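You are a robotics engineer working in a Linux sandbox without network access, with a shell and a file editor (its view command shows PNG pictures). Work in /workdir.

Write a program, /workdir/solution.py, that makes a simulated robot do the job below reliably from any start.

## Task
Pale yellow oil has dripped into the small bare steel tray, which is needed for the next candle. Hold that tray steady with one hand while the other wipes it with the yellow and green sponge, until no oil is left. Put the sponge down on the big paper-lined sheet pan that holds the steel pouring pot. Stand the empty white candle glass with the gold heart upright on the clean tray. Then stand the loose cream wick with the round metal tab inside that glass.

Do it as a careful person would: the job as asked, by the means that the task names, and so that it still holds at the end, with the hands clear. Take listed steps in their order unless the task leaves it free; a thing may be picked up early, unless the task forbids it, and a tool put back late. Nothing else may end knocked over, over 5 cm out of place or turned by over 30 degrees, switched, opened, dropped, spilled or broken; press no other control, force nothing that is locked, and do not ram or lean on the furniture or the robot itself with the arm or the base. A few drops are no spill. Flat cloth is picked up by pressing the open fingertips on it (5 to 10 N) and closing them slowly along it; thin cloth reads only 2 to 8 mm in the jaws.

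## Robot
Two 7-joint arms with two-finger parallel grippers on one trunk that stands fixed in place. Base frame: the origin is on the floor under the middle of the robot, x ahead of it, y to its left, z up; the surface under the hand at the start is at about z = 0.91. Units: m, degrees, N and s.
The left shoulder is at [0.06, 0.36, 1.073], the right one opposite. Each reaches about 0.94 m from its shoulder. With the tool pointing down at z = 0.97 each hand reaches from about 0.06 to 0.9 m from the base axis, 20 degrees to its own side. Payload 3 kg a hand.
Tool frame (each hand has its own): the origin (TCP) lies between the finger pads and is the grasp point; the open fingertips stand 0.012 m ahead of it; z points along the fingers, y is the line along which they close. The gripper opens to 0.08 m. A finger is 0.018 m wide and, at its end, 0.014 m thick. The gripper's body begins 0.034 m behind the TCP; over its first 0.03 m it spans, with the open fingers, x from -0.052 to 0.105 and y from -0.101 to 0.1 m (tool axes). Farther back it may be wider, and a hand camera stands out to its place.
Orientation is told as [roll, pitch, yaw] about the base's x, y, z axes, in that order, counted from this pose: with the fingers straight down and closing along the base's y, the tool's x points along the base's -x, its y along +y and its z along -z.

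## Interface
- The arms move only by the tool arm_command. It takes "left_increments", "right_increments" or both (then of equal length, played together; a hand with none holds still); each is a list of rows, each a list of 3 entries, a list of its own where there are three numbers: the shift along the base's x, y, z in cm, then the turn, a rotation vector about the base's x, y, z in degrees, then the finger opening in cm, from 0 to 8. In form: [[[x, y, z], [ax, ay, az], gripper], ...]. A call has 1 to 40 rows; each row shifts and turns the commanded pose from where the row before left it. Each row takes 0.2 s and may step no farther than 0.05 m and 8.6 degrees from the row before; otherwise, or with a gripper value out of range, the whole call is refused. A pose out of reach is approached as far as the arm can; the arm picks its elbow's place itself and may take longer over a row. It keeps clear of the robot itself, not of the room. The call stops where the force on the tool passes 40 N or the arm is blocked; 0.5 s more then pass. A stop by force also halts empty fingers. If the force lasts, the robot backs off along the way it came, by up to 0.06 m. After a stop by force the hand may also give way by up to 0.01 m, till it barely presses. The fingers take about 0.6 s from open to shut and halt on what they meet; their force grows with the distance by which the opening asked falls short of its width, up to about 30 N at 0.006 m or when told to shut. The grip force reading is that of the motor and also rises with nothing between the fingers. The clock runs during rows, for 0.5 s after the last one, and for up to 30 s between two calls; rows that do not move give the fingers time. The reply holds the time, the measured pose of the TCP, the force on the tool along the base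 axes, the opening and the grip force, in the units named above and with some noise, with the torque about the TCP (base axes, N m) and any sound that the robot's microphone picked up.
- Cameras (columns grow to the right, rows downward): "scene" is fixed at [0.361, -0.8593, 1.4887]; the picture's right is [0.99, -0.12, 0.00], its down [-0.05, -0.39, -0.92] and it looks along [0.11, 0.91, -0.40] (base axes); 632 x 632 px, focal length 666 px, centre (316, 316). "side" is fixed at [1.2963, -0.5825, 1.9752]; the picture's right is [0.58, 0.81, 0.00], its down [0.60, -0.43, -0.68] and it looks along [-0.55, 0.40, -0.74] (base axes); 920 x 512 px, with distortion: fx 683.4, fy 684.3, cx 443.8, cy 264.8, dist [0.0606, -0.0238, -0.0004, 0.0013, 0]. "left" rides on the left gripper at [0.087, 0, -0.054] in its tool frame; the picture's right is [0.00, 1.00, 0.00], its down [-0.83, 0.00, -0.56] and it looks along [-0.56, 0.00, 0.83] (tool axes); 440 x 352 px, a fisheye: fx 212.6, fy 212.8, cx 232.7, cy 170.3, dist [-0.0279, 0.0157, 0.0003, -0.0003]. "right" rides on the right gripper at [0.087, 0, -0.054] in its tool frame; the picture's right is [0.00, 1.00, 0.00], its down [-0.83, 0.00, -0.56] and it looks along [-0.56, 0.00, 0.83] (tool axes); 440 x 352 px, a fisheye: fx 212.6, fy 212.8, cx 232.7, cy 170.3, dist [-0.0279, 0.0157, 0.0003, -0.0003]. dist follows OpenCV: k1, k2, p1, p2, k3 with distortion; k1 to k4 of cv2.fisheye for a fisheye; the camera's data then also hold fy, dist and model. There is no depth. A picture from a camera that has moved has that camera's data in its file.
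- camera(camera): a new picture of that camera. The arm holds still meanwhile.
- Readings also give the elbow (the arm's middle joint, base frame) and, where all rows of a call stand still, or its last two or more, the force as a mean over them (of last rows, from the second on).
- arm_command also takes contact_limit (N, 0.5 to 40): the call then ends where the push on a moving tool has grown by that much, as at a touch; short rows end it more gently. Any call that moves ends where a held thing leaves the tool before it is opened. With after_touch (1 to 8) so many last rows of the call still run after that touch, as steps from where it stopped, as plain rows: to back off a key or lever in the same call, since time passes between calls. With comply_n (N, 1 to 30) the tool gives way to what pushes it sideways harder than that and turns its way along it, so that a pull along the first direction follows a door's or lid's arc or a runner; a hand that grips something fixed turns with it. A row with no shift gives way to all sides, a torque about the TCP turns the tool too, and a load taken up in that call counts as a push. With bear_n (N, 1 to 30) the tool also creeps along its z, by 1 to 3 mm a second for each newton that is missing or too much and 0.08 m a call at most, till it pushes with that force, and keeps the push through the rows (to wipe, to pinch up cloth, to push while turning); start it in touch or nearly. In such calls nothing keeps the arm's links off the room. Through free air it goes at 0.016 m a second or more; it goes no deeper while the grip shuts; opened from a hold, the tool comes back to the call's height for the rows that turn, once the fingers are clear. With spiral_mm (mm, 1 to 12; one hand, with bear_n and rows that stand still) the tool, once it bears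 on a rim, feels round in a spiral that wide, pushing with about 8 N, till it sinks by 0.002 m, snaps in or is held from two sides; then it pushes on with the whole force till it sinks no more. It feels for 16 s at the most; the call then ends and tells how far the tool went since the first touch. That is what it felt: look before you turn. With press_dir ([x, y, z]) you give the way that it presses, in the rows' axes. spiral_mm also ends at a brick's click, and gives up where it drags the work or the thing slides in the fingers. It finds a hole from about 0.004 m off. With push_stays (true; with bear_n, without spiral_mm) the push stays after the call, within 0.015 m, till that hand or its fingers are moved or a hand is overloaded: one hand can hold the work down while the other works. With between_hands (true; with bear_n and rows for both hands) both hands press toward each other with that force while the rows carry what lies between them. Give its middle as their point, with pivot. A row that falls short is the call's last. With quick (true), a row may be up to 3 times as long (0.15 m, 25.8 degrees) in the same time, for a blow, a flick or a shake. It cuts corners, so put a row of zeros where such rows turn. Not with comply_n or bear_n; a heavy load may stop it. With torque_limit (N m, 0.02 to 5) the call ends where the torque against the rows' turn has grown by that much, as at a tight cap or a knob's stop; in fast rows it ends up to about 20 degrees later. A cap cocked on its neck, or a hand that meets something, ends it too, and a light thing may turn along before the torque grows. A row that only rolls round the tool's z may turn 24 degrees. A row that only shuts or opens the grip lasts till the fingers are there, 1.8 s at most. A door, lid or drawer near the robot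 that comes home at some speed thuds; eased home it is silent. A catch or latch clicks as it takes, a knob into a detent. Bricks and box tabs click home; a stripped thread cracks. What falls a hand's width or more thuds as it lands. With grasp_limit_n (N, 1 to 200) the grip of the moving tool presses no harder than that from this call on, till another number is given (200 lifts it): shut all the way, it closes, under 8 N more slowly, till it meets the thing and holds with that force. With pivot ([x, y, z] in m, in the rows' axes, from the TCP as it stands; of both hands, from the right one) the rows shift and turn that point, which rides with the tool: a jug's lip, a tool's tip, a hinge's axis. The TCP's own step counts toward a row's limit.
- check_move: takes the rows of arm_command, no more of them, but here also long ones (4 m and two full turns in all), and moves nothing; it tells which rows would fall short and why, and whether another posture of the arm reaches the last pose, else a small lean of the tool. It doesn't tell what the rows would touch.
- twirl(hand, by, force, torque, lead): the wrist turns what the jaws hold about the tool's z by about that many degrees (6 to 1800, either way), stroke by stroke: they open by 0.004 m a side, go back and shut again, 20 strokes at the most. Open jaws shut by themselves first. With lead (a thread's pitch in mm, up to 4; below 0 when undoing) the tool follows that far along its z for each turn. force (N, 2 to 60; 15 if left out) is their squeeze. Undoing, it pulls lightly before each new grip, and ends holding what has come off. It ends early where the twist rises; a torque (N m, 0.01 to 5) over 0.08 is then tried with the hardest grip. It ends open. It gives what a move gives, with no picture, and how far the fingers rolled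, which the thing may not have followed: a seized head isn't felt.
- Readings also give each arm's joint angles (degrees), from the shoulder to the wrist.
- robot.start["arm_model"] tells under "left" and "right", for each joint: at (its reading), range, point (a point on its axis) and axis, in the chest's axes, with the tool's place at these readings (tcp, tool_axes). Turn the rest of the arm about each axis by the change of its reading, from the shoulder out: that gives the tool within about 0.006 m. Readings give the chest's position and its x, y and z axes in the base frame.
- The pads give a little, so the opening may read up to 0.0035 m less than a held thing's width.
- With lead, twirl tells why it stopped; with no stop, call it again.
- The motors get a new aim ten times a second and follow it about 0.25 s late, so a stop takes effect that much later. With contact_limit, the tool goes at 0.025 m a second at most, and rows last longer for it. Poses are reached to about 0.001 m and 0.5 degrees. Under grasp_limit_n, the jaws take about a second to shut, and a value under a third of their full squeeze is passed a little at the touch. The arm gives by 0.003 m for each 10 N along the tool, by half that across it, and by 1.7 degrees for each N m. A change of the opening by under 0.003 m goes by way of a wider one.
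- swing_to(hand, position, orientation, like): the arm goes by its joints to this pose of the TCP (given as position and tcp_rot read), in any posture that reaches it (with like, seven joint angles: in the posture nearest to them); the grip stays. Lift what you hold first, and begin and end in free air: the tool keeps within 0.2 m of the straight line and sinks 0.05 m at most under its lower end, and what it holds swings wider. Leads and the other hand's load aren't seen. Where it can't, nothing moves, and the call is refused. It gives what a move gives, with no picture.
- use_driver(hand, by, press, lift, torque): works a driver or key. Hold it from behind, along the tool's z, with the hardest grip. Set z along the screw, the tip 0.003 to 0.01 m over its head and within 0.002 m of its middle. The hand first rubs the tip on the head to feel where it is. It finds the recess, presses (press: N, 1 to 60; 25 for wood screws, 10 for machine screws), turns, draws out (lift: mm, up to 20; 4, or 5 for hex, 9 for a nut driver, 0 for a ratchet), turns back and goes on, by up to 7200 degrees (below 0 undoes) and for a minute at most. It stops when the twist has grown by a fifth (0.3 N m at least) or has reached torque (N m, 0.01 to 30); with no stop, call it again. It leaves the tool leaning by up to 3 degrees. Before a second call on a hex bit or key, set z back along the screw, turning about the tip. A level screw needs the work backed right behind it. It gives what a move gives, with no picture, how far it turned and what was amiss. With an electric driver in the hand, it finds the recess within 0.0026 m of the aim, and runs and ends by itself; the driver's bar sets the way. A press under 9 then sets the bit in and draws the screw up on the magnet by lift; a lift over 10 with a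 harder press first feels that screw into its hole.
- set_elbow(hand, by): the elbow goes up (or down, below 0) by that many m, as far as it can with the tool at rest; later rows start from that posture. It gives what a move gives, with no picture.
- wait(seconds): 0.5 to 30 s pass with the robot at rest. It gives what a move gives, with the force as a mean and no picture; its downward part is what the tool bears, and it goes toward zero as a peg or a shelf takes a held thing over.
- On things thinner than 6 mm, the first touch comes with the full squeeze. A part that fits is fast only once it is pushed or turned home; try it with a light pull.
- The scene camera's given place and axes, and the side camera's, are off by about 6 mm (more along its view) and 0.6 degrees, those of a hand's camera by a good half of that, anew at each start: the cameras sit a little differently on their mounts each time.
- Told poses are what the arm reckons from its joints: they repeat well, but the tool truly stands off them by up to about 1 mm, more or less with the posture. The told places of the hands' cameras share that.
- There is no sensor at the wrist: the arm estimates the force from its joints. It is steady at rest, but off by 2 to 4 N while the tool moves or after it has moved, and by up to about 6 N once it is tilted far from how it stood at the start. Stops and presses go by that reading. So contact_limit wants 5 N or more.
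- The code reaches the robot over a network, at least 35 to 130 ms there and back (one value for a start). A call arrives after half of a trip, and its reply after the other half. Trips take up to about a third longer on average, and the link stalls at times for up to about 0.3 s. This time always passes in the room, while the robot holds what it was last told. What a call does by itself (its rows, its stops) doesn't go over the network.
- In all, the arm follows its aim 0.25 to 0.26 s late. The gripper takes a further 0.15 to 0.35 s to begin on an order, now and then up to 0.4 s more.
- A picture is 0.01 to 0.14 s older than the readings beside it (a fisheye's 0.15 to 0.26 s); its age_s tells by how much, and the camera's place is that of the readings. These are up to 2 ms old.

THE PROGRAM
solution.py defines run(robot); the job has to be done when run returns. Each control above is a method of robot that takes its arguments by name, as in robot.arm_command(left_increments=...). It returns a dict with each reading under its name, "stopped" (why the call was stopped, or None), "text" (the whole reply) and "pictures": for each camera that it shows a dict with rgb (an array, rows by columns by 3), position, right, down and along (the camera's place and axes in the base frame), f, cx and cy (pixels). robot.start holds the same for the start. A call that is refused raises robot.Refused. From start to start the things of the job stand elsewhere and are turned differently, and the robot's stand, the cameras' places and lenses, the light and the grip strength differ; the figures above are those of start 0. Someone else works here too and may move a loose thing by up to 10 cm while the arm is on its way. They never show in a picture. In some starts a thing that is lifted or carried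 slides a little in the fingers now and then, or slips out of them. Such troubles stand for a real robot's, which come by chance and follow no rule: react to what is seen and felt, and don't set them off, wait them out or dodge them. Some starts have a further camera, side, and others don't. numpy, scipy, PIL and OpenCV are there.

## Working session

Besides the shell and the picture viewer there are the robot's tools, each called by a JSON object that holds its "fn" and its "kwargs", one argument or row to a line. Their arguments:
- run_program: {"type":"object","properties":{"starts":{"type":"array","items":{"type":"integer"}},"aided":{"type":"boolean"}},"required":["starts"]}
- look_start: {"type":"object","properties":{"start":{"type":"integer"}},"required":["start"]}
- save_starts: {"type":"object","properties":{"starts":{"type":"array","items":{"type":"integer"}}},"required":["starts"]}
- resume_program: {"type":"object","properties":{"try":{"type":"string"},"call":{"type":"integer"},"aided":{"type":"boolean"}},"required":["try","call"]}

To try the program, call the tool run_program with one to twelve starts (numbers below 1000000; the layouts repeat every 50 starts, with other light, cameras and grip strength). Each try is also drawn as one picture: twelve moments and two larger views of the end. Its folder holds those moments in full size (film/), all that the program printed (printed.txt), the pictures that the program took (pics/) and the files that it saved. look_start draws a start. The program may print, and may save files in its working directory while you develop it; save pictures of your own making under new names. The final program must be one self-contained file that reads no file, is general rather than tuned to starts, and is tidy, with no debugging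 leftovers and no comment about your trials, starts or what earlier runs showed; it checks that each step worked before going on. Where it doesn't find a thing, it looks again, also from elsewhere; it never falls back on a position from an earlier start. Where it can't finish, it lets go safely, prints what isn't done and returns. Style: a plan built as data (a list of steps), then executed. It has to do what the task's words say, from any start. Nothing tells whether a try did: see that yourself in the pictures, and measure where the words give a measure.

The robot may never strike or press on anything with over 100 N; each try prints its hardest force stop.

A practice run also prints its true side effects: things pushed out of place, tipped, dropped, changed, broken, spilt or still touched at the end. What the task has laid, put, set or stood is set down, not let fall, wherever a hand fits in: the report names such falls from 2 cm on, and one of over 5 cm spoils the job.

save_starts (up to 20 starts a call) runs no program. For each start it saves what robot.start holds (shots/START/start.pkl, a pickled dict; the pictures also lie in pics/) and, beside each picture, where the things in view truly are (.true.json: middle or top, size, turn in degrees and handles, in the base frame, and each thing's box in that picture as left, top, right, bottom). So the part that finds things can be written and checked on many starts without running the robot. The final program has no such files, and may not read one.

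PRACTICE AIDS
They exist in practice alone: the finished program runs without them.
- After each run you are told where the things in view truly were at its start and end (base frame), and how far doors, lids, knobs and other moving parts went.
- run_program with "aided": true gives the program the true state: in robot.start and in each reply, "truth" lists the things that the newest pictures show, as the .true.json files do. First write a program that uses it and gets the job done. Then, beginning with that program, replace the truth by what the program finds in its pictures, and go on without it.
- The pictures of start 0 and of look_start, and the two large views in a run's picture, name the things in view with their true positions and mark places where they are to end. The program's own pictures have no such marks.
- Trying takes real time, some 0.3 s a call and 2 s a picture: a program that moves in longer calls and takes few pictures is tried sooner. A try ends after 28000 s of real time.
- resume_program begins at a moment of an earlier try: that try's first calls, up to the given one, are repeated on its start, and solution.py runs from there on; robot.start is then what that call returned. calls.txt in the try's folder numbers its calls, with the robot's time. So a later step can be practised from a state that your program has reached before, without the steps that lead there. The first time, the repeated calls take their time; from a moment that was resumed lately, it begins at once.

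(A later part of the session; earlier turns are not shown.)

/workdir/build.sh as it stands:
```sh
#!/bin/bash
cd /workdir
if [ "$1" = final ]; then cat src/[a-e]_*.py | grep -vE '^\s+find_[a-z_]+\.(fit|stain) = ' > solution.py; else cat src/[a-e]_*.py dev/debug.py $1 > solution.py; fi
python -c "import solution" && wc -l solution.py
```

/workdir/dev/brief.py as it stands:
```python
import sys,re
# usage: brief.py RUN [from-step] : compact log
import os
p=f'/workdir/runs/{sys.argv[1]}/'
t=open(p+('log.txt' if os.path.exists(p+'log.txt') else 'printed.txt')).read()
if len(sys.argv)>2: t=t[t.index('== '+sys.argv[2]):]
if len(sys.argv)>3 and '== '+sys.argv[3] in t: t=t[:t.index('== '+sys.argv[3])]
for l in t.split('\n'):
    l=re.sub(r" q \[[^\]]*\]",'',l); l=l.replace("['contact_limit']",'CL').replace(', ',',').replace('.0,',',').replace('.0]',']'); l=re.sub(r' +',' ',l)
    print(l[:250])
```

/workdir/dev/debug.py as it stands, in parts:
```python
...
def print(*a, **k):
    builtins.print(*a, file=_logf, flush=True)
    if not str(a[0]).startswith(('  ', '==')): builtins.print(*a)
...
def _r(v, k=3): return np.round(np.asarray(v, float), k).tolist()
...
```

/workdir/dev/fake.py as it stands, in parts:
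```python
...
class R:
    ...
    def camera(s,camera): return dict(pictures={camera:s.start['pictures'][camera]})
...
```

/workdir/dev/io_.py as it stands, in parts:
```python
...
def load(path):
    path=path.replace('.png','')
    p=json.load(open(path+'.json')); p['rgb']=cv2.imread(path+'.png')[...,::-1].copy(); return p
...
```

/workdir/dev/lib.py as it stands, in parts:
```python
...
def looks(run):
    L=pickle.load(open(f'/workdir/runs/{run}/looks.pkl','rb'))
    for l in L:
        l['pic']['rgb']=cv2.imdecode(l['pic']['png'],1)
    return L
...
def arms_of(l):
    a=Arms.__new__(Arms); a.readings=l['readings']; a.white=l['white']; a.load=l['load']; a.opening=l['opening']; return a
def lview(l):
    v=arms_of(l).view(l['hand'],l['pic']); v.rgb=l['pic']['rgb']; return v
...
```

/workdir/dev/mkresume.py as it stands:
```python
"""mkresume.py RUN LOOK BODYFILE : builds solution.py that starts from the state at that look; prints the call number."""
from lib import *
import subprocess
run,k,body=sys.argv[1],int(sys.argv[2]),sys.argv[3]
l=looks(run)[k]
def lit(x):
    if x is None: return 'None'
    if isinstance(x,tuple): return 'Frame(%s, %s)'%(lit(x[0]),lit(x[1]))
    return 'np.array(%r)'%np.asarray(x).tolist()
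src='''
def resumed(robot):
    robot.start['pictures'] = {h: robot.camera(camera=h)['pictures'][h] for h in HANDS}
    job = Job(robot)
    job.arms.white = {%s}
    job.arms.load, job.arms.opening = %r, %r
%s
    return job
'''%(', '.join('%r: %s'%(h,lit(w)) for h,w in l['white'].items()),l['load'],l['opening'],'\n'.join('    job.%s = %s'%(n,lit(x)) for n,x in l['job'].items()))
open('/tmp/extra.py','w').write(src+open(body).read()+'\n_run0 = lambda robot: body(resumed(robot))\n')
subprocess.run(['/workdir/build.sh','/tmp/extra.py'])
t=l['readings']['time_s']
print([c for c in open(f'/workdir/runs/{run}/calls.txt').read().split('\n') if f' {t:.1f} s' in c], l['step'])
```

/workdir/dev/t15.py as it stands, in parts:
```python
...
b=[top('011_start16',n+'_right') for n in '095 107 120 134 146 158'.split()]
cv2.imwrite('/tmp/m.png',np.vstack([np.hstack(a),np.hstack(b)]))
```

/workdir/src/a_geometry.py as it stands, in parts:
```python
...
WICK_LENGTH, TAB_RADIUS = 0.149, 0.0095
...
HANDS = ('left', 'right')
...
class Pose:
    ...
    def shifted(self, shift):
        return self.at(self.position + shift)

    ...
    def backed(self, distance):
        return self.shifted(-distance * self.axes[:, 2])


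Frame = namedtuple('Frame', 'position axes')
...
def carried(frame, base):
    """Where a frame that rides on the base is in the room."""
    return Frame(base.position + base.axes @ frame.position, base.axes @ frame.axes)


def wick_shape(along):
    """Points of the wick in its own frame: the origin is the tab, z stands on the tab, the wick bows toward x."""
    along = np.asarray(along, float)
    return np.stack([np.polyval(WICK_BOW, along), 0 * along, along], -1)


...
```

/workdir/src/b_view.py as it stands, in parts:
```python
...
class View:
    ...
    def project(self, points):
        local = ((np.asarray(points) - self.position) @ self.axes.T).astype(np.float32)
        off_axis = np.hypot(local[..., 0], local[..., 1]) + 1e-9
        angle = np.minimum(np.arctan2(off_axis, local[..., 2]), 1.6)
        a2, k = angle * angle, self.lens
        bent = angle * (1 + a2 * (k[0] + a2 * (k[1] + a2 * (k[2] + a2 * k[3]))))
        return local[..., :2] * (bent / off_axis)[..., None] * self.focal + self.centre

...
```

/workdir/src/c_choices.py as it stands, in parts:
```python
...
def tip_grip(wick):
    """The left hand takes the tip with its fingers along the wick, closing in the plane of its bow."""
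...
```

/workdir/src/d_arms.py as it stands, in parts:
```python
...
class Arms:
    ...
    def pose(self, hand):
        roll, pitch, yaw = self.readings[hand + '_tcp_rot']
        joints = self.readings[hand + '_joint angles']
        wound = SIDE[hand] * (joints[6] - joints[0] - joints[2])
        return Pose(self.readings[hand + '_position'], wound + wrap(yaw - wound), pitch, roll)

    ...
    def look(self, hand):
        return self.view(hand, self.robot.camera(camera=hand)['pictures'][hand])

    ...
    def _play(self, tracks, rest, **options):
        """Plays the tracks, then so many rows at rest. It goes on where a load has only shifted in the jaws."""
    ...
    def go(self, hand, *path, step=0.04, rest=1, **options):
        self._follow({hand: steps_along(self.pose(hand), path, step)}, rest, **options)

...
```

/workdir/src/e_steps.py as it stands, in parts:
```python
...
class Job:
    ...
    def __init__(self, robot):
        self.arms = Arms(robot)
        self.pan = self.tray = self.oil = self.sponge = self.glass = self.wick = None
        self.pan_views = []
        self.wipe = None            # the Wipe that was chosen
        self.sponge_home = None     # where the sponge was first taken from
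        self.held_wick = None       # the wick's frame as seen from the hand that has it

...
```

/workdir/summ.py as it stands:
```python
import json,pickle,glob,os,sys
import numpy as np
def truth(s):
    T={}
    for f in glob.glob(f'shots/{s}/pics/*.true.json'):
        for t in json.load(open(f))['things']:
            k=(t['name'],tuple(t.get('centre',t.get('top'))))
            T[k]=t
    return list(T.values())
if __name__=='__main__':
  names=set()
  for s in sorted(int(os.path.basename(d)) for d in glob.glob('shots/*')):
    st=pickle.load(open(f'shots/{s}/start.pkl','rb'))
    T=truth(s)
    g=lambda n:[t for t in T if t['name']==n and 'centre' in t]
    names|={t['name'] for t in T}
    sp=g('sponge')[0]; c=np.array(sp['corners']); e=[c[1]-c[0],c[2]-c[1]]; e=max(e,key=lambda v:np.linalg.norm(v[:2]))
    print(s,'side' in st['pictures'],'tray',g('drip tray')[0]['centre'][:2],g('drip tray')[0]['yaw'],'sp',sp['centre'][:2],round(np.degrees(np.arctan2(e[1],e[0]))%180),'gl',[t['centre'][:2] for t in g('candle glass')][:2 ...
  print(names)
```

```bash
cd /workdir && python dev/brief.py 021_start24 take_sponge | cut -c1-200 | sed -n 1,32p; echo; python dev/brief.py 021_start27 stand_wick_in_glass | grep -E ">|touch|==" | sed -E 's/ T\[\]//; s/stopped in row/row/; s/,as far along as the tool got//' | cut -c1-260
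```

```text
== take_sponge t=3.3 
 8.2 l n11 [0.4504,-0.1893,1.0367] [12,-18,0] e0.6 F [-1.1,0,0.4] w 0.08 0.0 
 8.2 r n14 [0.3798,-0.5002,1.2197] [45,0,0] e0.4 F [1.3,1.4,-0.2] w 0.08 0.1 
 > find_sponge [4] [0.4495,-0.192,11.3228] fit 0.8 
 9.4 l n2 [0.4496,-0.1916,0.9636] [11,-18,0] e0.7 F [0.3,0.6,1.4] w 0.08 0.0 
 11.4 l n7 [0.4498,-0.1921,0.9366] [11,-18,-0] e0.5 F [-0.7,0.2,2] w 0.08 0.1 CL 
 12.9 l n0 [0.4494,-0.1921,0.9375] [11,-18,-0] e1.0 F [-0.3,-0.6,4] w 0.0431 6.5 
 13.9 l n2 [0.4503,-0.1922,0.9865] [11,-18,-0] e1.0 F [0.8,-0.1,-0.4] w 0.0428 5.9 
== hold_tray t=13.9 
 18.1 r n17 [0.5396,0.1434,1.0969] [172,-18,0] e1.5 F [0,-1.5,0.6] w 0.04 0.1 
 18.1 l n17 [0.4801,0.4368,1.0402] [7,-18,0] e0.6 F [-0.7,0.2,-1.1] w 0.0428 5.3 
 19.6 r n3 [0.5911,0.1325,1.0168] [172,-18,0] e1.4 F [0.6,0.3,0.4] w 0.04 0.1 
 19.6 l n1 [0.4802,0.4364,1.04] [7,-18,0] e0.3 F [0.3,0.2,0] w 0.0428 5.5 
 > find_tray [5,6] [0.517,0.1486,6.9559] fit 0.74 
 > find_tray [6] [0.5162,0.1486,6.9151] fit 0.68 
 > find_oil [5,6] 288 pts [-0.035,0.002] 1.0 fit 
 21.1 r n2 [0.5782,0.1344,0.9454] [157,-18,-0] e1.3 F [0.8,-1.8,0.2] w 0.04 0.0 
 21.1 l n1 [0.4802,0.4386,1.0399] [7,-18,0] e0.2 F [-0.8,-1.3,0.8] w 0.0428 5.7 
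 23.3 r n7 [0.5799,0.1341,0.9284] [157,-18,-0] e8.4 F [0.9,-1.5,1.8] w 0.04 0.1 CL stopped in row 7 (right hand): touch,as far along as the tool got 
 25.1 r n0 [0.58,0.1344,0.9282] [157,-18,0] e0.4 F [0.3,-1.8,11.7] w 0.0406 0.5 ['bear_n'] 
== wipe_tray t=25.1 
 28.0 l n12 [0.4807,0.1435,0.9592] [7,-18,0] e3.9 F [-1.2,0.8,0.7] w 0.0428 5.9 
 30.1 l n7 [0.4837,0.1447,0.9408] [7,-18,-0] e6.8 F [-0.6,-0.2,2.8] w 0.0431 6.1 CL stopped in row 7 (left hand): touch,as far along as the tool got 
 31.7 l n0 [0.4834,0.145,0.9394] [7,-18,-0] e1.5 F [-0.6,0.1,5.1] w 0.0431 6.0 ['bear_n'] 
 33.2 l n14 [0.4836,0.1356,0.9388] [7,-18,-0] e33.3 F [-1.8,1.2,4.3] w 0.0431 5.8 ['bear_n'] 
wipe the oil out of the tray: the left hand fell short of its goal
 35.0 r n6 [0.5798,0.1335,1.0335] [157,-18,0] e6.6 F [1.4,-0.7,0.6] w 0.04 0.0 
== take_sponge t=35.0 
== hold_tray t=35.0 
 38.2 r n12 [0.5794,0.1348,1.017] [157,-18,0] e0.8 F [1.7,-1.8,0.6] w 0.04 0.0 
 38.2 l n10 [0.4799,0.4389,1.0389] [7,-18,0] e1.1 F [-0.9,0.5,0] w 0.0428 5.4 
 39.6 r n3 [0.5299,0.1447,1.0966] [157,-18,-0] e1.2 F [1,-1.2,0.4] w 0.04 0.1 

== stand_wick_in_glass t=110.8 
 > refit_wick [18] tab[0.444,0.1498,1.0248] z[-0.03,-0,1] x[0.43,0.9,0.02] mid[0.4432,0.1533,1.1003] 0.497 fit in tab[0.4347,0.1465,1.0243] z[0,-0,1] x[0.49,0.87,0] mid[0.4367,0.1499,1.0998]
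 > find_glass [18] [0.4379,0.1513] fit [0.85,-0.28] 
 > refit_wick [19] tab[0.4422,0.1544,0.946] z[-0.01,0.01,1] x[0.46,0.89,-0] mid[0.4434,0.1585,1.0214] 0.513 fit in tab[0.4375,0.1514,0.946] z[0,-0,1] x[0.42,0.91,0] mid[0.4393,0.1548,1.0215]
 > find_glass [19] [0.4396,0.15] fit [0.86,-0.45] 
 121.3 l n7 [0.4391,0.1493,1.0573] [-29,2,14] e10.1 F [0.5,0.6,2.2] w 0.0019 21.2 CL row 7 (left hand): touch 
== check_wick_in_glass t=137.5 
 > find_glass [20,21] [0.4394,0.1504] fit [0.8,-0.38] 
 > find_wick_in_glass [20,21] tab[0.4394,0.1549,0.931] z[0.07,0.24,0.97] x[0.3,0.92,-0.25] mid[0.4458,0.1764,1.0032] fit [0.21,0.42] 
== take_wick_out_of_glass t=140.2 
 > find_glass [22,23] [0.439,0.1503] fit [0.81,-0.37] 
 > find_wick_in_glass [22,23] tab[0.4393,0.1546,0.931] z[0.07,0.24,0.97] x[0.25,0.94,-0.25] mid[0.4458,0.1762,1.0032] fit [0.21,0.43] 
== take_wick t=154.1 
== hand_wick_over t=154.1 
== stand_wick_in_glass t=154.1 
 > refit_wick [24] tab[0.4399,0.1598,1.0259] z[-0.01,-0.03,1] x[0.49,0.87,0.03] mid[0.4413,0.1611,1.1015] 0.485 fit in tab[0.4383,0.152,1.0252] z[0,-0.01,1] x[0.49,0.87,0.01] mid[0.4404,0.1548,1.1008]
 > find_glass [24] [0.4394,0.1552] fit [0.85,-0.35] 
 > refit_wick [25] tab[0.4286,0.1609,0.948] z[0.11,-0.01,0.99] x[0.41,0.91,-0.04] mid[0.4386,0.1638,1.0229] 0.446 fit in tab[0.4397,0.1552,0.9457] z[-0,0,1] x[0.48,0.88,-0] mid[0.4415,0.1589,1.0212]
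 > find_glass [25] [0.4413,0.1546] fit [0.86,-0.45] 
 > refit_wick [26] tab[0.4578,0.1555,0.9442] z[-0.11,0.02,0.99] x[0.31,0.95,0.01] mid[0.4508,0.161,1.0192] 0.39 fit in tab[0.4406,0.1539,0.9462] z[0,0,1] x[0.41,0.91,-0] mid[0.4425,0.1577,1.0217]
 > find_glass [26] [0.4418,0.1534] fit [0.87,-0.25] 
 > refit_wick [27] tab[0.4413,0.1592,0.947] z[0.03,-0.01,1] x[0.29,0.96,0] mid[0.4445,0.1622,1.0225] 0.523 fit in tab[0.4424,0.1529,0.9463] z[-0,0,1] x[0.31,0.95,-0] mid[0.4434,0.157,1.0218]
 > find_glass [27] [0.4415,0.1551] fit [0.85,-0.4] 
 165.0 l n7 [0.441,0.1537,1.0652] [-28,-1,13] e18.0 F [-1.3,-0.1,1.3] w 0.0019 20.6 CL row 4 (left hand): touch 
== check_wick_in_glass t=181.2 
 > find_glass [28,29] [0.4379,0.1558] fit [0.8,-0.15] 
 > find_wick_in_glass [28,29] tab[0.4431,0.1557,0.928] z[0,0,1] x[0.46,0.89,0] mid[0.4449,0.1592,1.0035] fit [0.53,0.24] 
== put_back t=183.9 
== clear_hands t=183.9 
```

```bash
cd /workdir/dev && cat > pics.py <<'EOF'
from lib import *
# pics.py RUN:k ... : montage of looks with the expected held wick drawn
ims=[]
for a in sys.argv[1:]:
    run,k=a.split(':'); l=looks(run)[int(k)]; v=lview(l); im=cv2.resize(v.rgb[...,::-1],None,fx=1.4,fy=1.4)
    for h in HANDS:
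        if l['load'][h]=='wick':
            w=carried(Frame(*l['job']['held_wick']),arms_of(l).pose(h))
            for q in v.project(w.position+wick_shape(np.linspace(0,WICK_LENGTH,8))@w.axes.T): cv2.circle(im,tuple(np.rint(q*1.4).astype(int)),2,(255,0,0),-1)
    cv2.putText(im,a,(5,20),0,0.6,(0,255,255),2); ims.append(im)
while len(ims)%3: ims.append(0*ims[0])
cv2.imwrite('/tmp/m.png',np.vstack([np.hstack(ims[i:i+3]) for i in range(0,len(ims),3)]))
EOF
python pics.py 021_start19:16 021_start19:18 021_start19:19 021_start27:18 021_start27:19 021_start27:25
```

```text
(no output)
```

View /tmp/m.png

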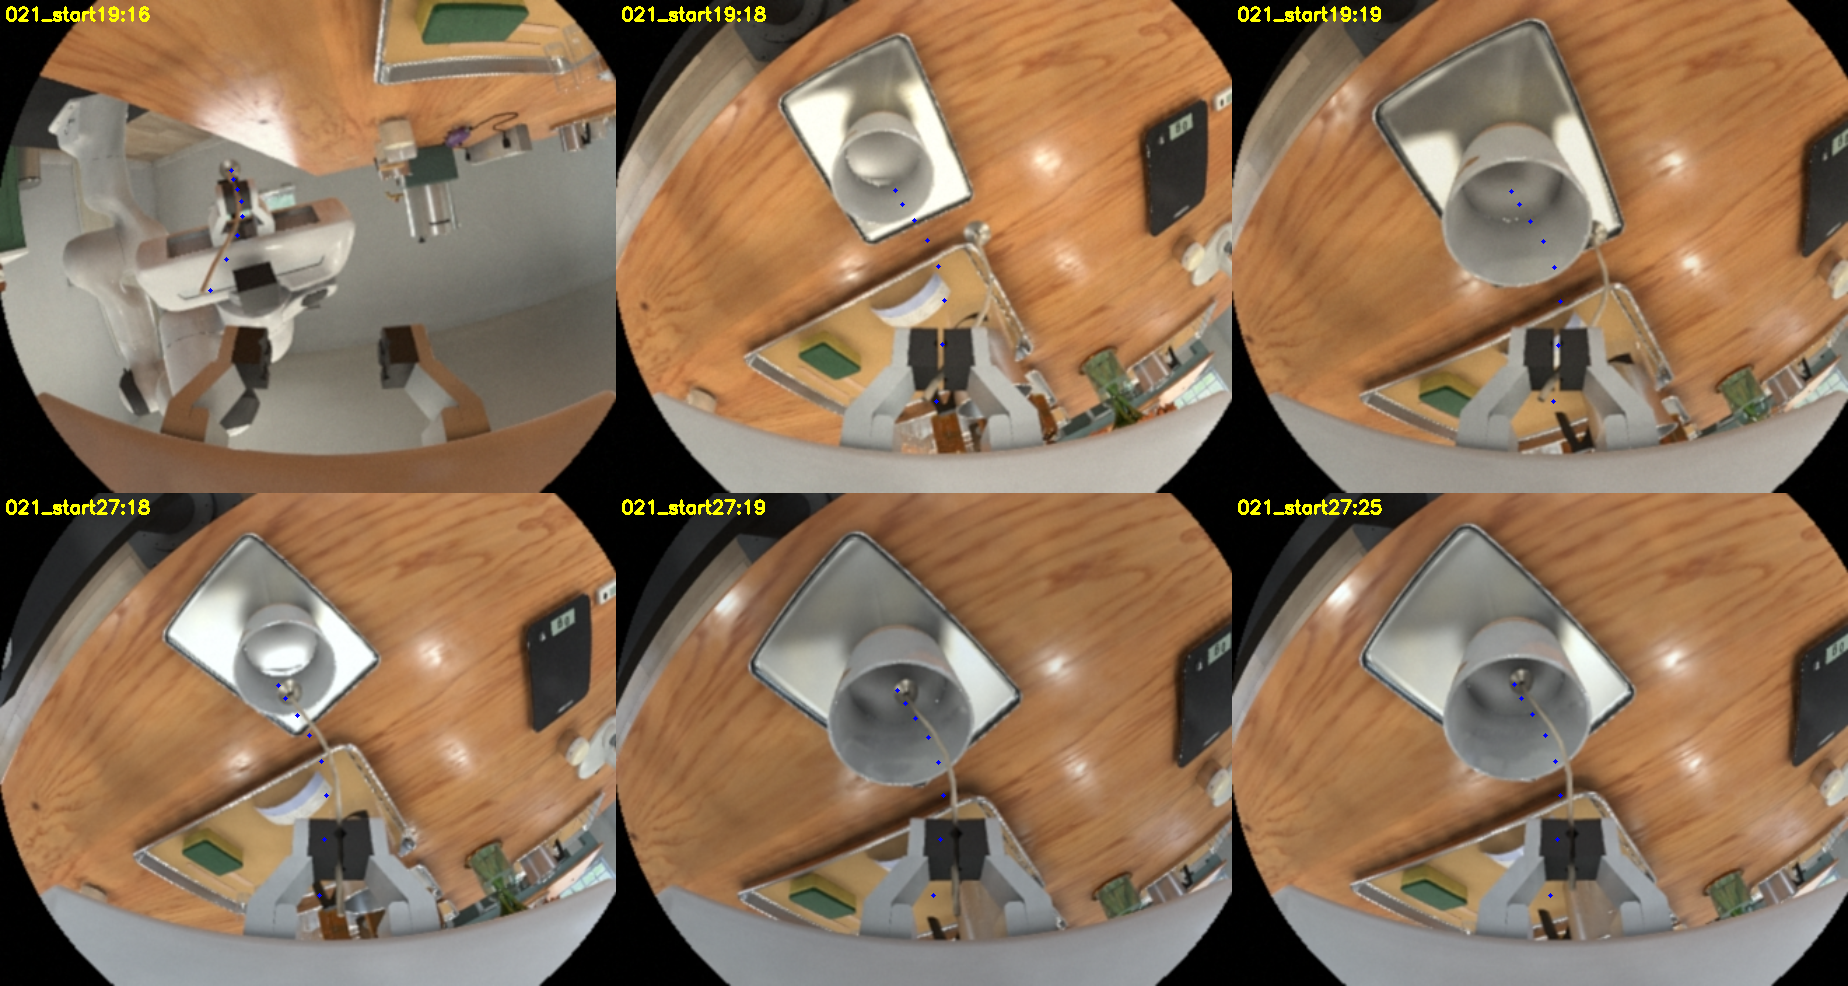

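```bash
cd /workdir/dev && cat > x_ho.py <<'EOF'
def body(job):
    arms = job.arms
    wick = carried(job.held_wick, arms.pose('right')); grip = tip_grip(wick)
    def tell(tag):
        L = arms.readings
        print('ho', tag, 'L', L['left_grip_width'], L['left_finger_force'], 'R', L['right_grip_width'], L['right_finger_force'], 'F', _r(np.array(L['left_wrist_force']) @ arms.pose('left').axes, 1), 'dp', _r(1000 * (arms.pose('left').position - P.position) @ P.axes, 1), L['stopped'] or '')
    def tr():
        r = arms.robot.camera(camera='left'); print('   truth', [(t['centre'], t['tilt'], t['yaw']) for t in r.get('truth') if t['name'] == 'tabbed wick'])
    arms.load['right'] = None
    for mode in ('open', 'limit'):
        arms._play({'right': [arms.pose('right')]}, 3, grasp_limit_n=12 if mode == 'open' else 8)
        for off in (0, 0.003, -0.003, 0.006, -0.006):
            P = grip.shifted(off * grip.axes[:, 1])
            arms.go('left', P.backed(0.03), P, step=0.016); P = arms.pose('left'); tell((mode, off, 'before'))
            arms.opening['left'] = 0.0005 if mode == 'open' else 0
            arms._play({'left': [arms.pose('left')]}, 2, **({} if mode == 'open' else dict(grasp_limit_n=7))); tell('shut')
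            arms.opening['left'] = 0.04; arms._play({'left': [arms.pose('left')]}, 2); arms.look('left'); tr()
EOF
python mkresume.py 021_start19 17 x_ho.py
```

```text
1457 solution.py
['64 103.5 s arm_command'] hand_wick_over
```

{"fn": "resume_program", "kwargs": {
  "try": "021_start19",
  "call": 64,
  "aided": true
}}

```text
start 19: the program ran to its end; ended at 169 s after 55 calls; force stops 0; side effects: wick a1 was dropped, not set down; picture: runs/022_start19/film.png
truly, at the start (base frame, m): sponge middle [0.437, -0.108, 0.926]; drip tray middle [0.483, 0.122, 0.915], turned 174.0 degrees; front sheet pan top [0.785, -0.074, 0.912], turned -91.0 degrees; candle glass middle [0.766, -0.009, 0.956], turned -91.0 degrees; drip tray top [0.483, 0.119, 0.912], turned 174.0 degrees; tabbed wick middle [0.799, -0.077, 0.918], turned -91.0 degrees; curled label strip middle [0.682, 0.031, 0.927], turned -91.0 degrees; candle glass middle [0.768, 0.093, 0.956], turned -91.0 degrees; kitchen scale tare button middle [0.644, 0.465, 0.929], slid to -0.0 (shut 0.0, open 0.002); label drawer middle [0.537, 0.28, 0.829], slid to 0.0 (shut 0.0, open 0.3)
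truly, at the end (base frame, m): sponge middle [0.708, -0.144, 0.929]; drip tray middle [0.483, 0.122, 0.915], turned 174.0 degrees; front sheet pan top [0.785, -0.074, 0.912], turned -91.0 degrees; candle glass middle [0.484, 0.123, 0.957], turned -78.0 degrees; drip tray top [0.483, 0.119, 0.912], turned 174.0 degrees; tabbed wick middle [0.511, -0.099, 0.915], turned 169.0 degrees; curled label strip middle [0.682, 0.031, 0.928], turned -91.0 degrees; sheet pan middle [0.785, -0.074, 0.923], turned -91.0 degrees; candle glass middle [0.768, 0.093, 0.956], turned -91.0 degrees; parchment liner middle [0.793, -0.074, 0.914], its own corners [[0.64, 0.137, 0.913], [0.635, -0.281, 0.913], [0.939, -0.263, 0.932], [0.943, 0.111, 0.93]], 100% lying open; stirring stick middle [0.788, -0.193, 0.914], turned -2.0 degrees; stirring stick middle [0.79, -0.244, 0.914], turned -3.0 degrees; pouring pot middle [0.869, 0.03, 0.972], turned 89.0 degrees; beaker middle [0.884, -0.186, 0.947], turned 95.0 degrees; beaker middle [0.888, -0.243, 0.947], turned 95.0 degrees
truly, parts that move: kitchen scale tare button slides from 0 (shut) to 2 (open) mm: -0 at the start, -0 to -0 on the way, -0 at the end; label drawer slides from 0 (shut) to 300 (open) mm: 0 at the start, 0 to 0 on the way, 0 at the end; tool drawer slides from 0 (shut) to 300 (open) mm: 0 at the start, 0 to 0 on the way, 0 at the end; thermometer key slides from 0 (shut) to 2 (open) mm: -0 at the start, -0 to -0 on the way, -0 at the end
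ho ('open', 0, 'before') L 0.0398 0.0 R 0.0015 13.7 F [0.6, 1.0, -0.3] dp [0.0, 0.0, 0.0] 
ho shut L 0.002 34.1 R 0.0 26.0 F [-1.6, 5.8, 4.2] dp [-0.2, -0.7, 1.8] 
ho ('open', 0.003, 'before') L 0.0398 0.0 R 0.0 26.8 F [0.1, 1.5, 0.3] dp [0.0, 0.0, 0.0] 
ho shut L 0.0 26.4 R 0.0 26.4 F [0.4, 1.5, -0.5] dp [0.1, 0.1, -0.2] 
ho ('open', -0.003, 'before') L 0.04 0.1 R 0.0 26.9 F [-0.2, 1.7, 1.3] dp [0.0, 0.0, 0.0] 
ho shut L 0.0 26.6 R 0.0 26.5 F [0.5, 2.2, 0.7] dp [0.0, -0.0, -0.1] 
ho ('open', 0.006, 'before') L 0.04 0.1 R 0.0 26.5 F [0.9, 1.9, -0.3] dp [0.0, 0.0, 0.0] 
ho shut L 0.0 26.8 R 0.0 26.8 F [0.7, 2.1, 0.1] dp [0.1, 0.1, -0.1] 
ho ('open', -0.006, 'before') L 0.04 0.0 R 0.0 26.6 F [1.3, 1.9, 1.0] dp [0.0, 0.0, 0.0] 
ho shut L 0.0 26.7 R 0.0 26.5 F [0.7, 1.6, 1.3] dp [-0.4, 0.3, 0.7] 
ho ('limit', 0, 'before') L 0.04 0.0 R 0.0 26.3 F [0.4, 0.9, 0.1] dp [0.0, 0.0, 0.0] 
ho shut L 0.0 0.1 R 0.0 26.8 F [0.4, 0.7, 0.2] dp [-0.0, 0.0, -0.1] 
ho ('limit', 0.003, 'before') L 0.04 0.0 R 0.0 26.9 F [0.9, 1.1, -0.1] dp [0.0, 0.0, 0.0] 
ho shut L 0.0 0.0 R 0.0 26.8 F [1.2, 0.9, 0.1] dp [0.1, -0.1, -0.2] 
ho ('limit', -0.003, 'before') L 0.04 0.0 R 0.0 26.2 F [0.2, 1.4, -0.2] dp [0.0, 0.0, 0.0] 
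ho shut L 0.0 0.1 R 0.0 26.7 F [0.6, 1.1, -0.2] dp [-0.0, 0.0, -0.1] 
ho ('limit', 0.006, 'before') L 0.04 0.0 R 0.0 26.5 F [0.6, 1.7, 0.3] dp [0.0, 0.0, 0.0] 
ho shut L 0.0005 0.2 R 0.0 26.9 F [0.1, 1.8, 0.1] dp [0.2, -0.0, 0.1] 
ho ('limit', -0.006, 'before') L 0.0405 0.0 R 0.0 26.7 F [-0.2, 1.3, -0.1] dp [0.0, 0.0, 0.0] 
ho shut L 0.0 26.6 R 0.0 25.7 F [0.7, -0.3, 0.9] dp [0.1, 0.1, -0.2] 
END t 168.4
```

```bash
cd /workdir && ./build.sh && wc -l src/*.py dev/debug.py solution.py && cat src/a_geometry.py
```

```text
1425 solution.py
   271 src/a_geometry.py
   333 src/b_view.py
   121 src/c_choices.py
   168 src/d_arms.py
   464 src/e_steps.py
    68 dev/debug.py
  1425 solution.py
  2850 total
"""Wipe the oil out of the steel tray, then stand the candle glass on it and the wick in the glass.

Lengths are in metres and angles in degrees. Things are found by laying their known shapes over the
pictures of the hand cameras. The job is the list PLAN at the end of this file.
"""
import math
from collections import namedtuple

import cv2
import numpy as np
from scipy.spatial.transform import Rotation

# ---------------------------------------------------------------- sizes

TABLE_Z = 0.910
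FLOOR_Z = 0.913                             # the paper in the pan, and the floor of the tray
WORK_AREA = (0.20, 1.04, -0.50, 0.46)       # where things are looked for: x from, to, y from, to
TRAY_HALF = np.array([0.100, 0.070])
TRAY_FLOOR_HALF = np.array([0.088, 0.059])
PAN_HALF = np.array([0.2275, 0.165])
PAPER_HALF = np.array([0.198, 0.138])
SPONGE_HALF = np.array([0.045, 0.030])
SPONGE_HEIGHT = 0.032
GLASS_RADIUS, GLASS_HEIGHT, GLASS_FOOT = 0.040, 0.087, 0.014
WICK_LENGTH, TAB_RADIUS = 0.149, 0.0095
WICK_BOW = np.polyfit([0, 0.026, 0.046, 0.066, 0.086, 0.106, 0.126, 0.149],
                      [0, 0.0052, 0.0099, 0.014, 0.0159, 0.0145, 0.0105, 0.0044], 5)

HANDS = ('left', 'right')
SIDE = {'left': 1, 'right': -1}
OTHER = {'left': 'right', 'right': 'left'}
SHOULDER = {hand: np.array([0.06, 0.36 * SIDE[hand], 1.073]) for hand in HANDS}
UPPER_ARM, FOREARM = 0.327, 0.393
UP = np.array([0.0, 0.0, 1.0])
FINGERS_DOWN = np.diag([-1.0, 1.0, -1.0])


# ---------------------------------------------------------------- geometry

def heading(yaw):
    """The level unit vector(s) at this yaw."""
    yaw = np.radians(yaw)
    return np.stack([np.cos(yaw), np.sin(yaw), 0 * yaw], -1)


def bearing(vector):
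    return math.degrees(math.atan2(vector[1], vector[0]))


def wrap(angle, period=360):
    return (angle + period / 2) % period - period / 2


def length(vector):
    return float(np.linalg.norm(vector))


def unit(vectors):
    return vectors / (np.linalg.norm(vectors, axis=-1, keepdims=True) + 1e-12)


def turned(rotation_vector):
    return Rotation.from_rotvec(rotation_vector, degrees=True).as_matrix()


def at_height(point, z):
    return np.array([point[0], point[1], z])


def placed(flat, points):
    """Points (u, v, z) of a thing that lies at flat = (x, y, yaw); flat may be a stack of such."""
    flat, points = np.asarray(flat, float)[..., None, :], np.asarray(points, float)
    cos, sin = np.cos(np.radians(flat[..., 2])), np.sin(np.radians(flat[..., 2]))
    u, v, z = points.T
    return np.stack([flat[..., 0] + cos * u - sin * v, flat[..., 1] + sin * u + cos * v, z + 0 * cos], -1)


def outline(half, z, step=0.008):
    """Points along the sides of a rectangle."""
    us, vs = (np.linspace(-h, h, int(2 * h / step) + 2)[1:-1] for h in half)
    return np.array([[u, s * half[1], z] for u in us for s in (-1, 1)]
                    + [[s * half[0], v, z] for v in vs for s in (-1, 1)])


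def filled(half, z, step=0.012):
    """Points all over a rectangle."""
    us, vs = (np.linspace(-h, h, int(2 * h / step) + 2) for h in half)
    return np.array([[u, v, z] for u in us for v in vs])


def grid(area, step):
    """The (x, y) of a raster over the area, with x along the rows."""
    return np.stack(np.meshgrid(np.arange(area[0], area[1], step), np.arange(area[2], area[3], step),
                                indexing='ij'), -1)


def raised(points, z):
    return np.concatenate([points[..., :2], np.full(points.shape[:-1] + (1,), z)], -1)


def around(point, reach):
    return (point[0] - reach, point[0] + reach, point[1] - reach, point[1] + reach)


def maximise(score, start, spread, rounds=7, count=120):
    """Cross-entropy search. score rates a stack of candidates; returns the best one and its score."""
    random = np.random.default_rng(0)
    best, spread = np.array(start, float), np.array(spread, float)
    for _ in range(rounds):
        candidates = best + spread * random.standard_normal((count, len(best)))
        candidates[0] = best
        scores = score(candidates)
        order = np.argsort(-scores)
        best = candidates[order[0]]
        spread = 0.75 * candidates[order[:max(8, count // 20)]].std(0) + 0.25 * spread
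    return best, float(scores[order[0]])


class Pose:
    """A pose of a tool. The yaw isn't wrapped, so it also tells which way round the wrist is wound."""

    def __init__(self, position, yaw=0.0, pitch=0.0, roll=0.0):
        self.position = np.array(position, float)
        self.angles = np.array([yaw, pitch, roll], float)
        self.axes = Rotation.from_euler('xyz', [roll, pitch, yaw], degrees=True).as_matrix() @ FINGERS_DOWN

    @classmethod
    def from_axes(cls, position, axes, near_yaw):
        roll, pitch, yaw = Rotation.from_matrix(axes @ FINGERS_DOWN).as_euler('xyz', degrees=True)
        return cls(position, near_yaw + wrap(yaw - near_yaw), pitch, roll)

    def at(self, position):
        return Pose(position, *self.angles)

    def shifted(self, shift):
        return self.at(self.position + shift)

    def at_height(self, z):
        return self.at(at_height(self.position, z))

    def backed(self, distance):
        return self.shifted(-distance * self.axes[:, 2])


Frame = namedtuple('Frame', 'position axes')


def relative(frame, base):
    """The frame as seen from the base."""
    return Frame((frame.position - base.position) @ base.axes, base.axes.T @ frame.axes)


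def carried(frame, base):
    """Where a frame that rides on the base is in the room."""
    return Frame(base.position + base.axes @ frame.position, base.axes @ frame.axes)


def wick_shape(along):
    """Points of the wick in its own frame: the origin is the tab, z stands on the tab, the wick bows toward x."""
    along = np.asarray(along, float)
    return np.stack([np.polyval(WICK_BOW, along), 0 * along, along], -1)


def wick_point(wick, along):
    return wick.position + wick.axes @ wick_shape(along)


def wick_direction(wick, along):
    """The direction, toward the tip, of the nearly straight half of the wick that holds this point."""
    start, end = (0.01, 0.066) if along < WICK_LENGTH / 2 else (0.086, WICK_LENGTH)
    return unit(wick_point(wick, end) - wick_point(wick, start))


def lean_of(wick):
    return math.degrees(math.acos(min(wick.axes[2, 2], 1)))


def lying_wicks(flats, bow):
    """The frames of wicks that rest on the tab's edge and the tip, bowed to the left (1) or the right (-1).

    flats holds the (x, y, yaw) of their middles.
    """
    along = unit(heading(flats[:, 2]) - 0.052 * UP)
    across = bow * heading(flats[:, 2] + 90)
    tabs = raised(flats[:, :2] - WICK_LENGTH / 2 * along[:, :2], FLOOR_Z + TAB_RADIUS - 0.001)
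    return Frame(tabs, np.stack([across, np.cross(along, across), along], -1))


def standing_wicks(glass, places):
    """The frames of wicks that stand in the glass. places holds the tab's (x, y) from its middle, and the yaw."""
    return Frame(raised(glass + places[:, :2], FLOOR_Z + GLASS_FOOT + 0.001), turned(places[:, 2:3] * UP))


def leaning_wicks(glass, places):
    """The same for wicks that lean on the rim toward that yaw. A fourth figure is the wick's turn about itself."""
    tabs, outward = raised(glass + places[:, :2], FLOOR_Z + GLASS_FOOT + 0.004), heading(places[:, 2])
    along = unit(at_height(glass, FLOOR_Z + GLASS_HEIGHT) + (GLASS_RADIUS - 0.004) * outward - tabs)
    across = unit(np.cross(along, outward))
    straight = np.stack([np.cross(across, along), across, along], -1)
    return Frame(tabs, straight @ turned(places[:, 3:] * UP) @ turned([0, -10.4, 0]))      # the bow meets the rim


# ---------------------------------------------------------------- the robot's shape and reach

GRIPPER_BALLS = np.array(
    [[0, y, z, r] for y in np.linspace(-0.078, 0.078, 7) for z, r in ((-0.058, 0.025), (-0.08, 0.03))]
    + [[-0.038, 0, -0.053, 0.02], [-0.038, 0, -0.072, 0.02], [0.094, 0, -0.064, 0.02], [0.06, 0, -0.085, 0.012],
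       [0, 0.05, -0.125, 0.035], [0, -0.05, -0.125, 0.035]]
    + [[0, 0, z, 0.05] for z in (-0.125, -0.17, -0.215, -0.26)])


def finger_balls(opening):
    return np.array([[0, s * (opening / 2 + out), z, r] for s in (-1, 1)
                     for out, z, r in ((0.007, 0.003, 0.010), (0.012, -0.009, 0.011), (0.017, -0.022, 0.013))])


def balls_on(pose, balls):
    return np.c_[pose.position + balls[:, :3] @ pose.axes.T, balls[:, 3]]


def wrist_and_elbow(hand, pose):
    shoulder, along = SHOULDER[hand], pose.axes[:, 2]
    flange, elbow = pose.position - 0.207 * along, shoulder + UPPER_ARM * UP
    for _ in range(3):
        wrist = flange + 0.088 * unit(elbow - flange - along * ((elbow - flange) @ along))
        span, line = min(length(wrist - shoulder), UPPER_ARM + FOREARM), unit(wrist - shoulder)
        ahead = (UPPER_ARM ** 2 - FOREARM ** 2 + span ** 2) / (2 * span)
        elbow = shoulder + ahead * line + math.sqrt(max(UPPER_ARM ** 2 - ahead ** 2, 0)) * unit(UP - line * line[2])
    return wrist, elbow


def spare_reach(hand, pose):
    """How much farther the arm could stretch; below 0 the pose is out of reach."""
    return UPPER_ARM + FOREARM - 0.006 - length(wrist_and_elbow(hand, pose)[0] - SHOULDER[hand])


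def within_reach(hand, pose):
    """The pose, drawn toward the shoulder as far as the arm needs."""
    lack = max(0.01 - spare_reach(hand, pose), 0)
    return pose.shifted(1.1 * lack * heading(bearing(SHOULDER[hand] - pose.position)))


def arm_balls(hand, pose, opening):
    """Balls (x, y, z, radius) that fill the fingers, the hand and the forearm."""
    local = np.vstack([GRIPPER_BALLS, finger_balls(opening)])
    wrist, elbow = wrist_and_elbow(hand, pose)
    forearm = [[*(wrist + t * (elbow - wrist)), 0.075] for t in (0, 0.15, 0.3, 0.5)]
    return np.vstack([balls_on(pose, local), forearm])


def gap_between(balls, others):
    apart = np.linalg.norm(balls[:, None, :3] - others[None, :, :3], axis=-1)
    return float((apart - balls[:, None, 3] - others[None, :, 3]).min())


def gap_to_posts(balls, posts):
    """The least gap between the balls and upright cylinders (x, y, radius, top)."""
    gaps = [np.hypot(np.maximum(np.hypot(balls[:, 0] - x, balls[:, 1] - y) - radius, 0),
                     np.maximum(balls[:, 2] - top, 0)) - balls[:, 3] for x, y, radius, top in posts]
    return float(np.min(gaps)) if gaps else 1.0


def easy_yaw(hand, point):
    """The yaw in the middle of the wrist's range at this place."""
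    return bearing(point - SHOULDER[hand]) - 45 * SIDE[hand]


def wrist_yaw(hand, point, yaw):
    """This yaw as the wrist can take it at that place, or None."""
    turn = wrap(yaw - easy_yaw(hand, point))
    return easy_yaw(hand, point) + turn if abs(turn) < 140 else None
```

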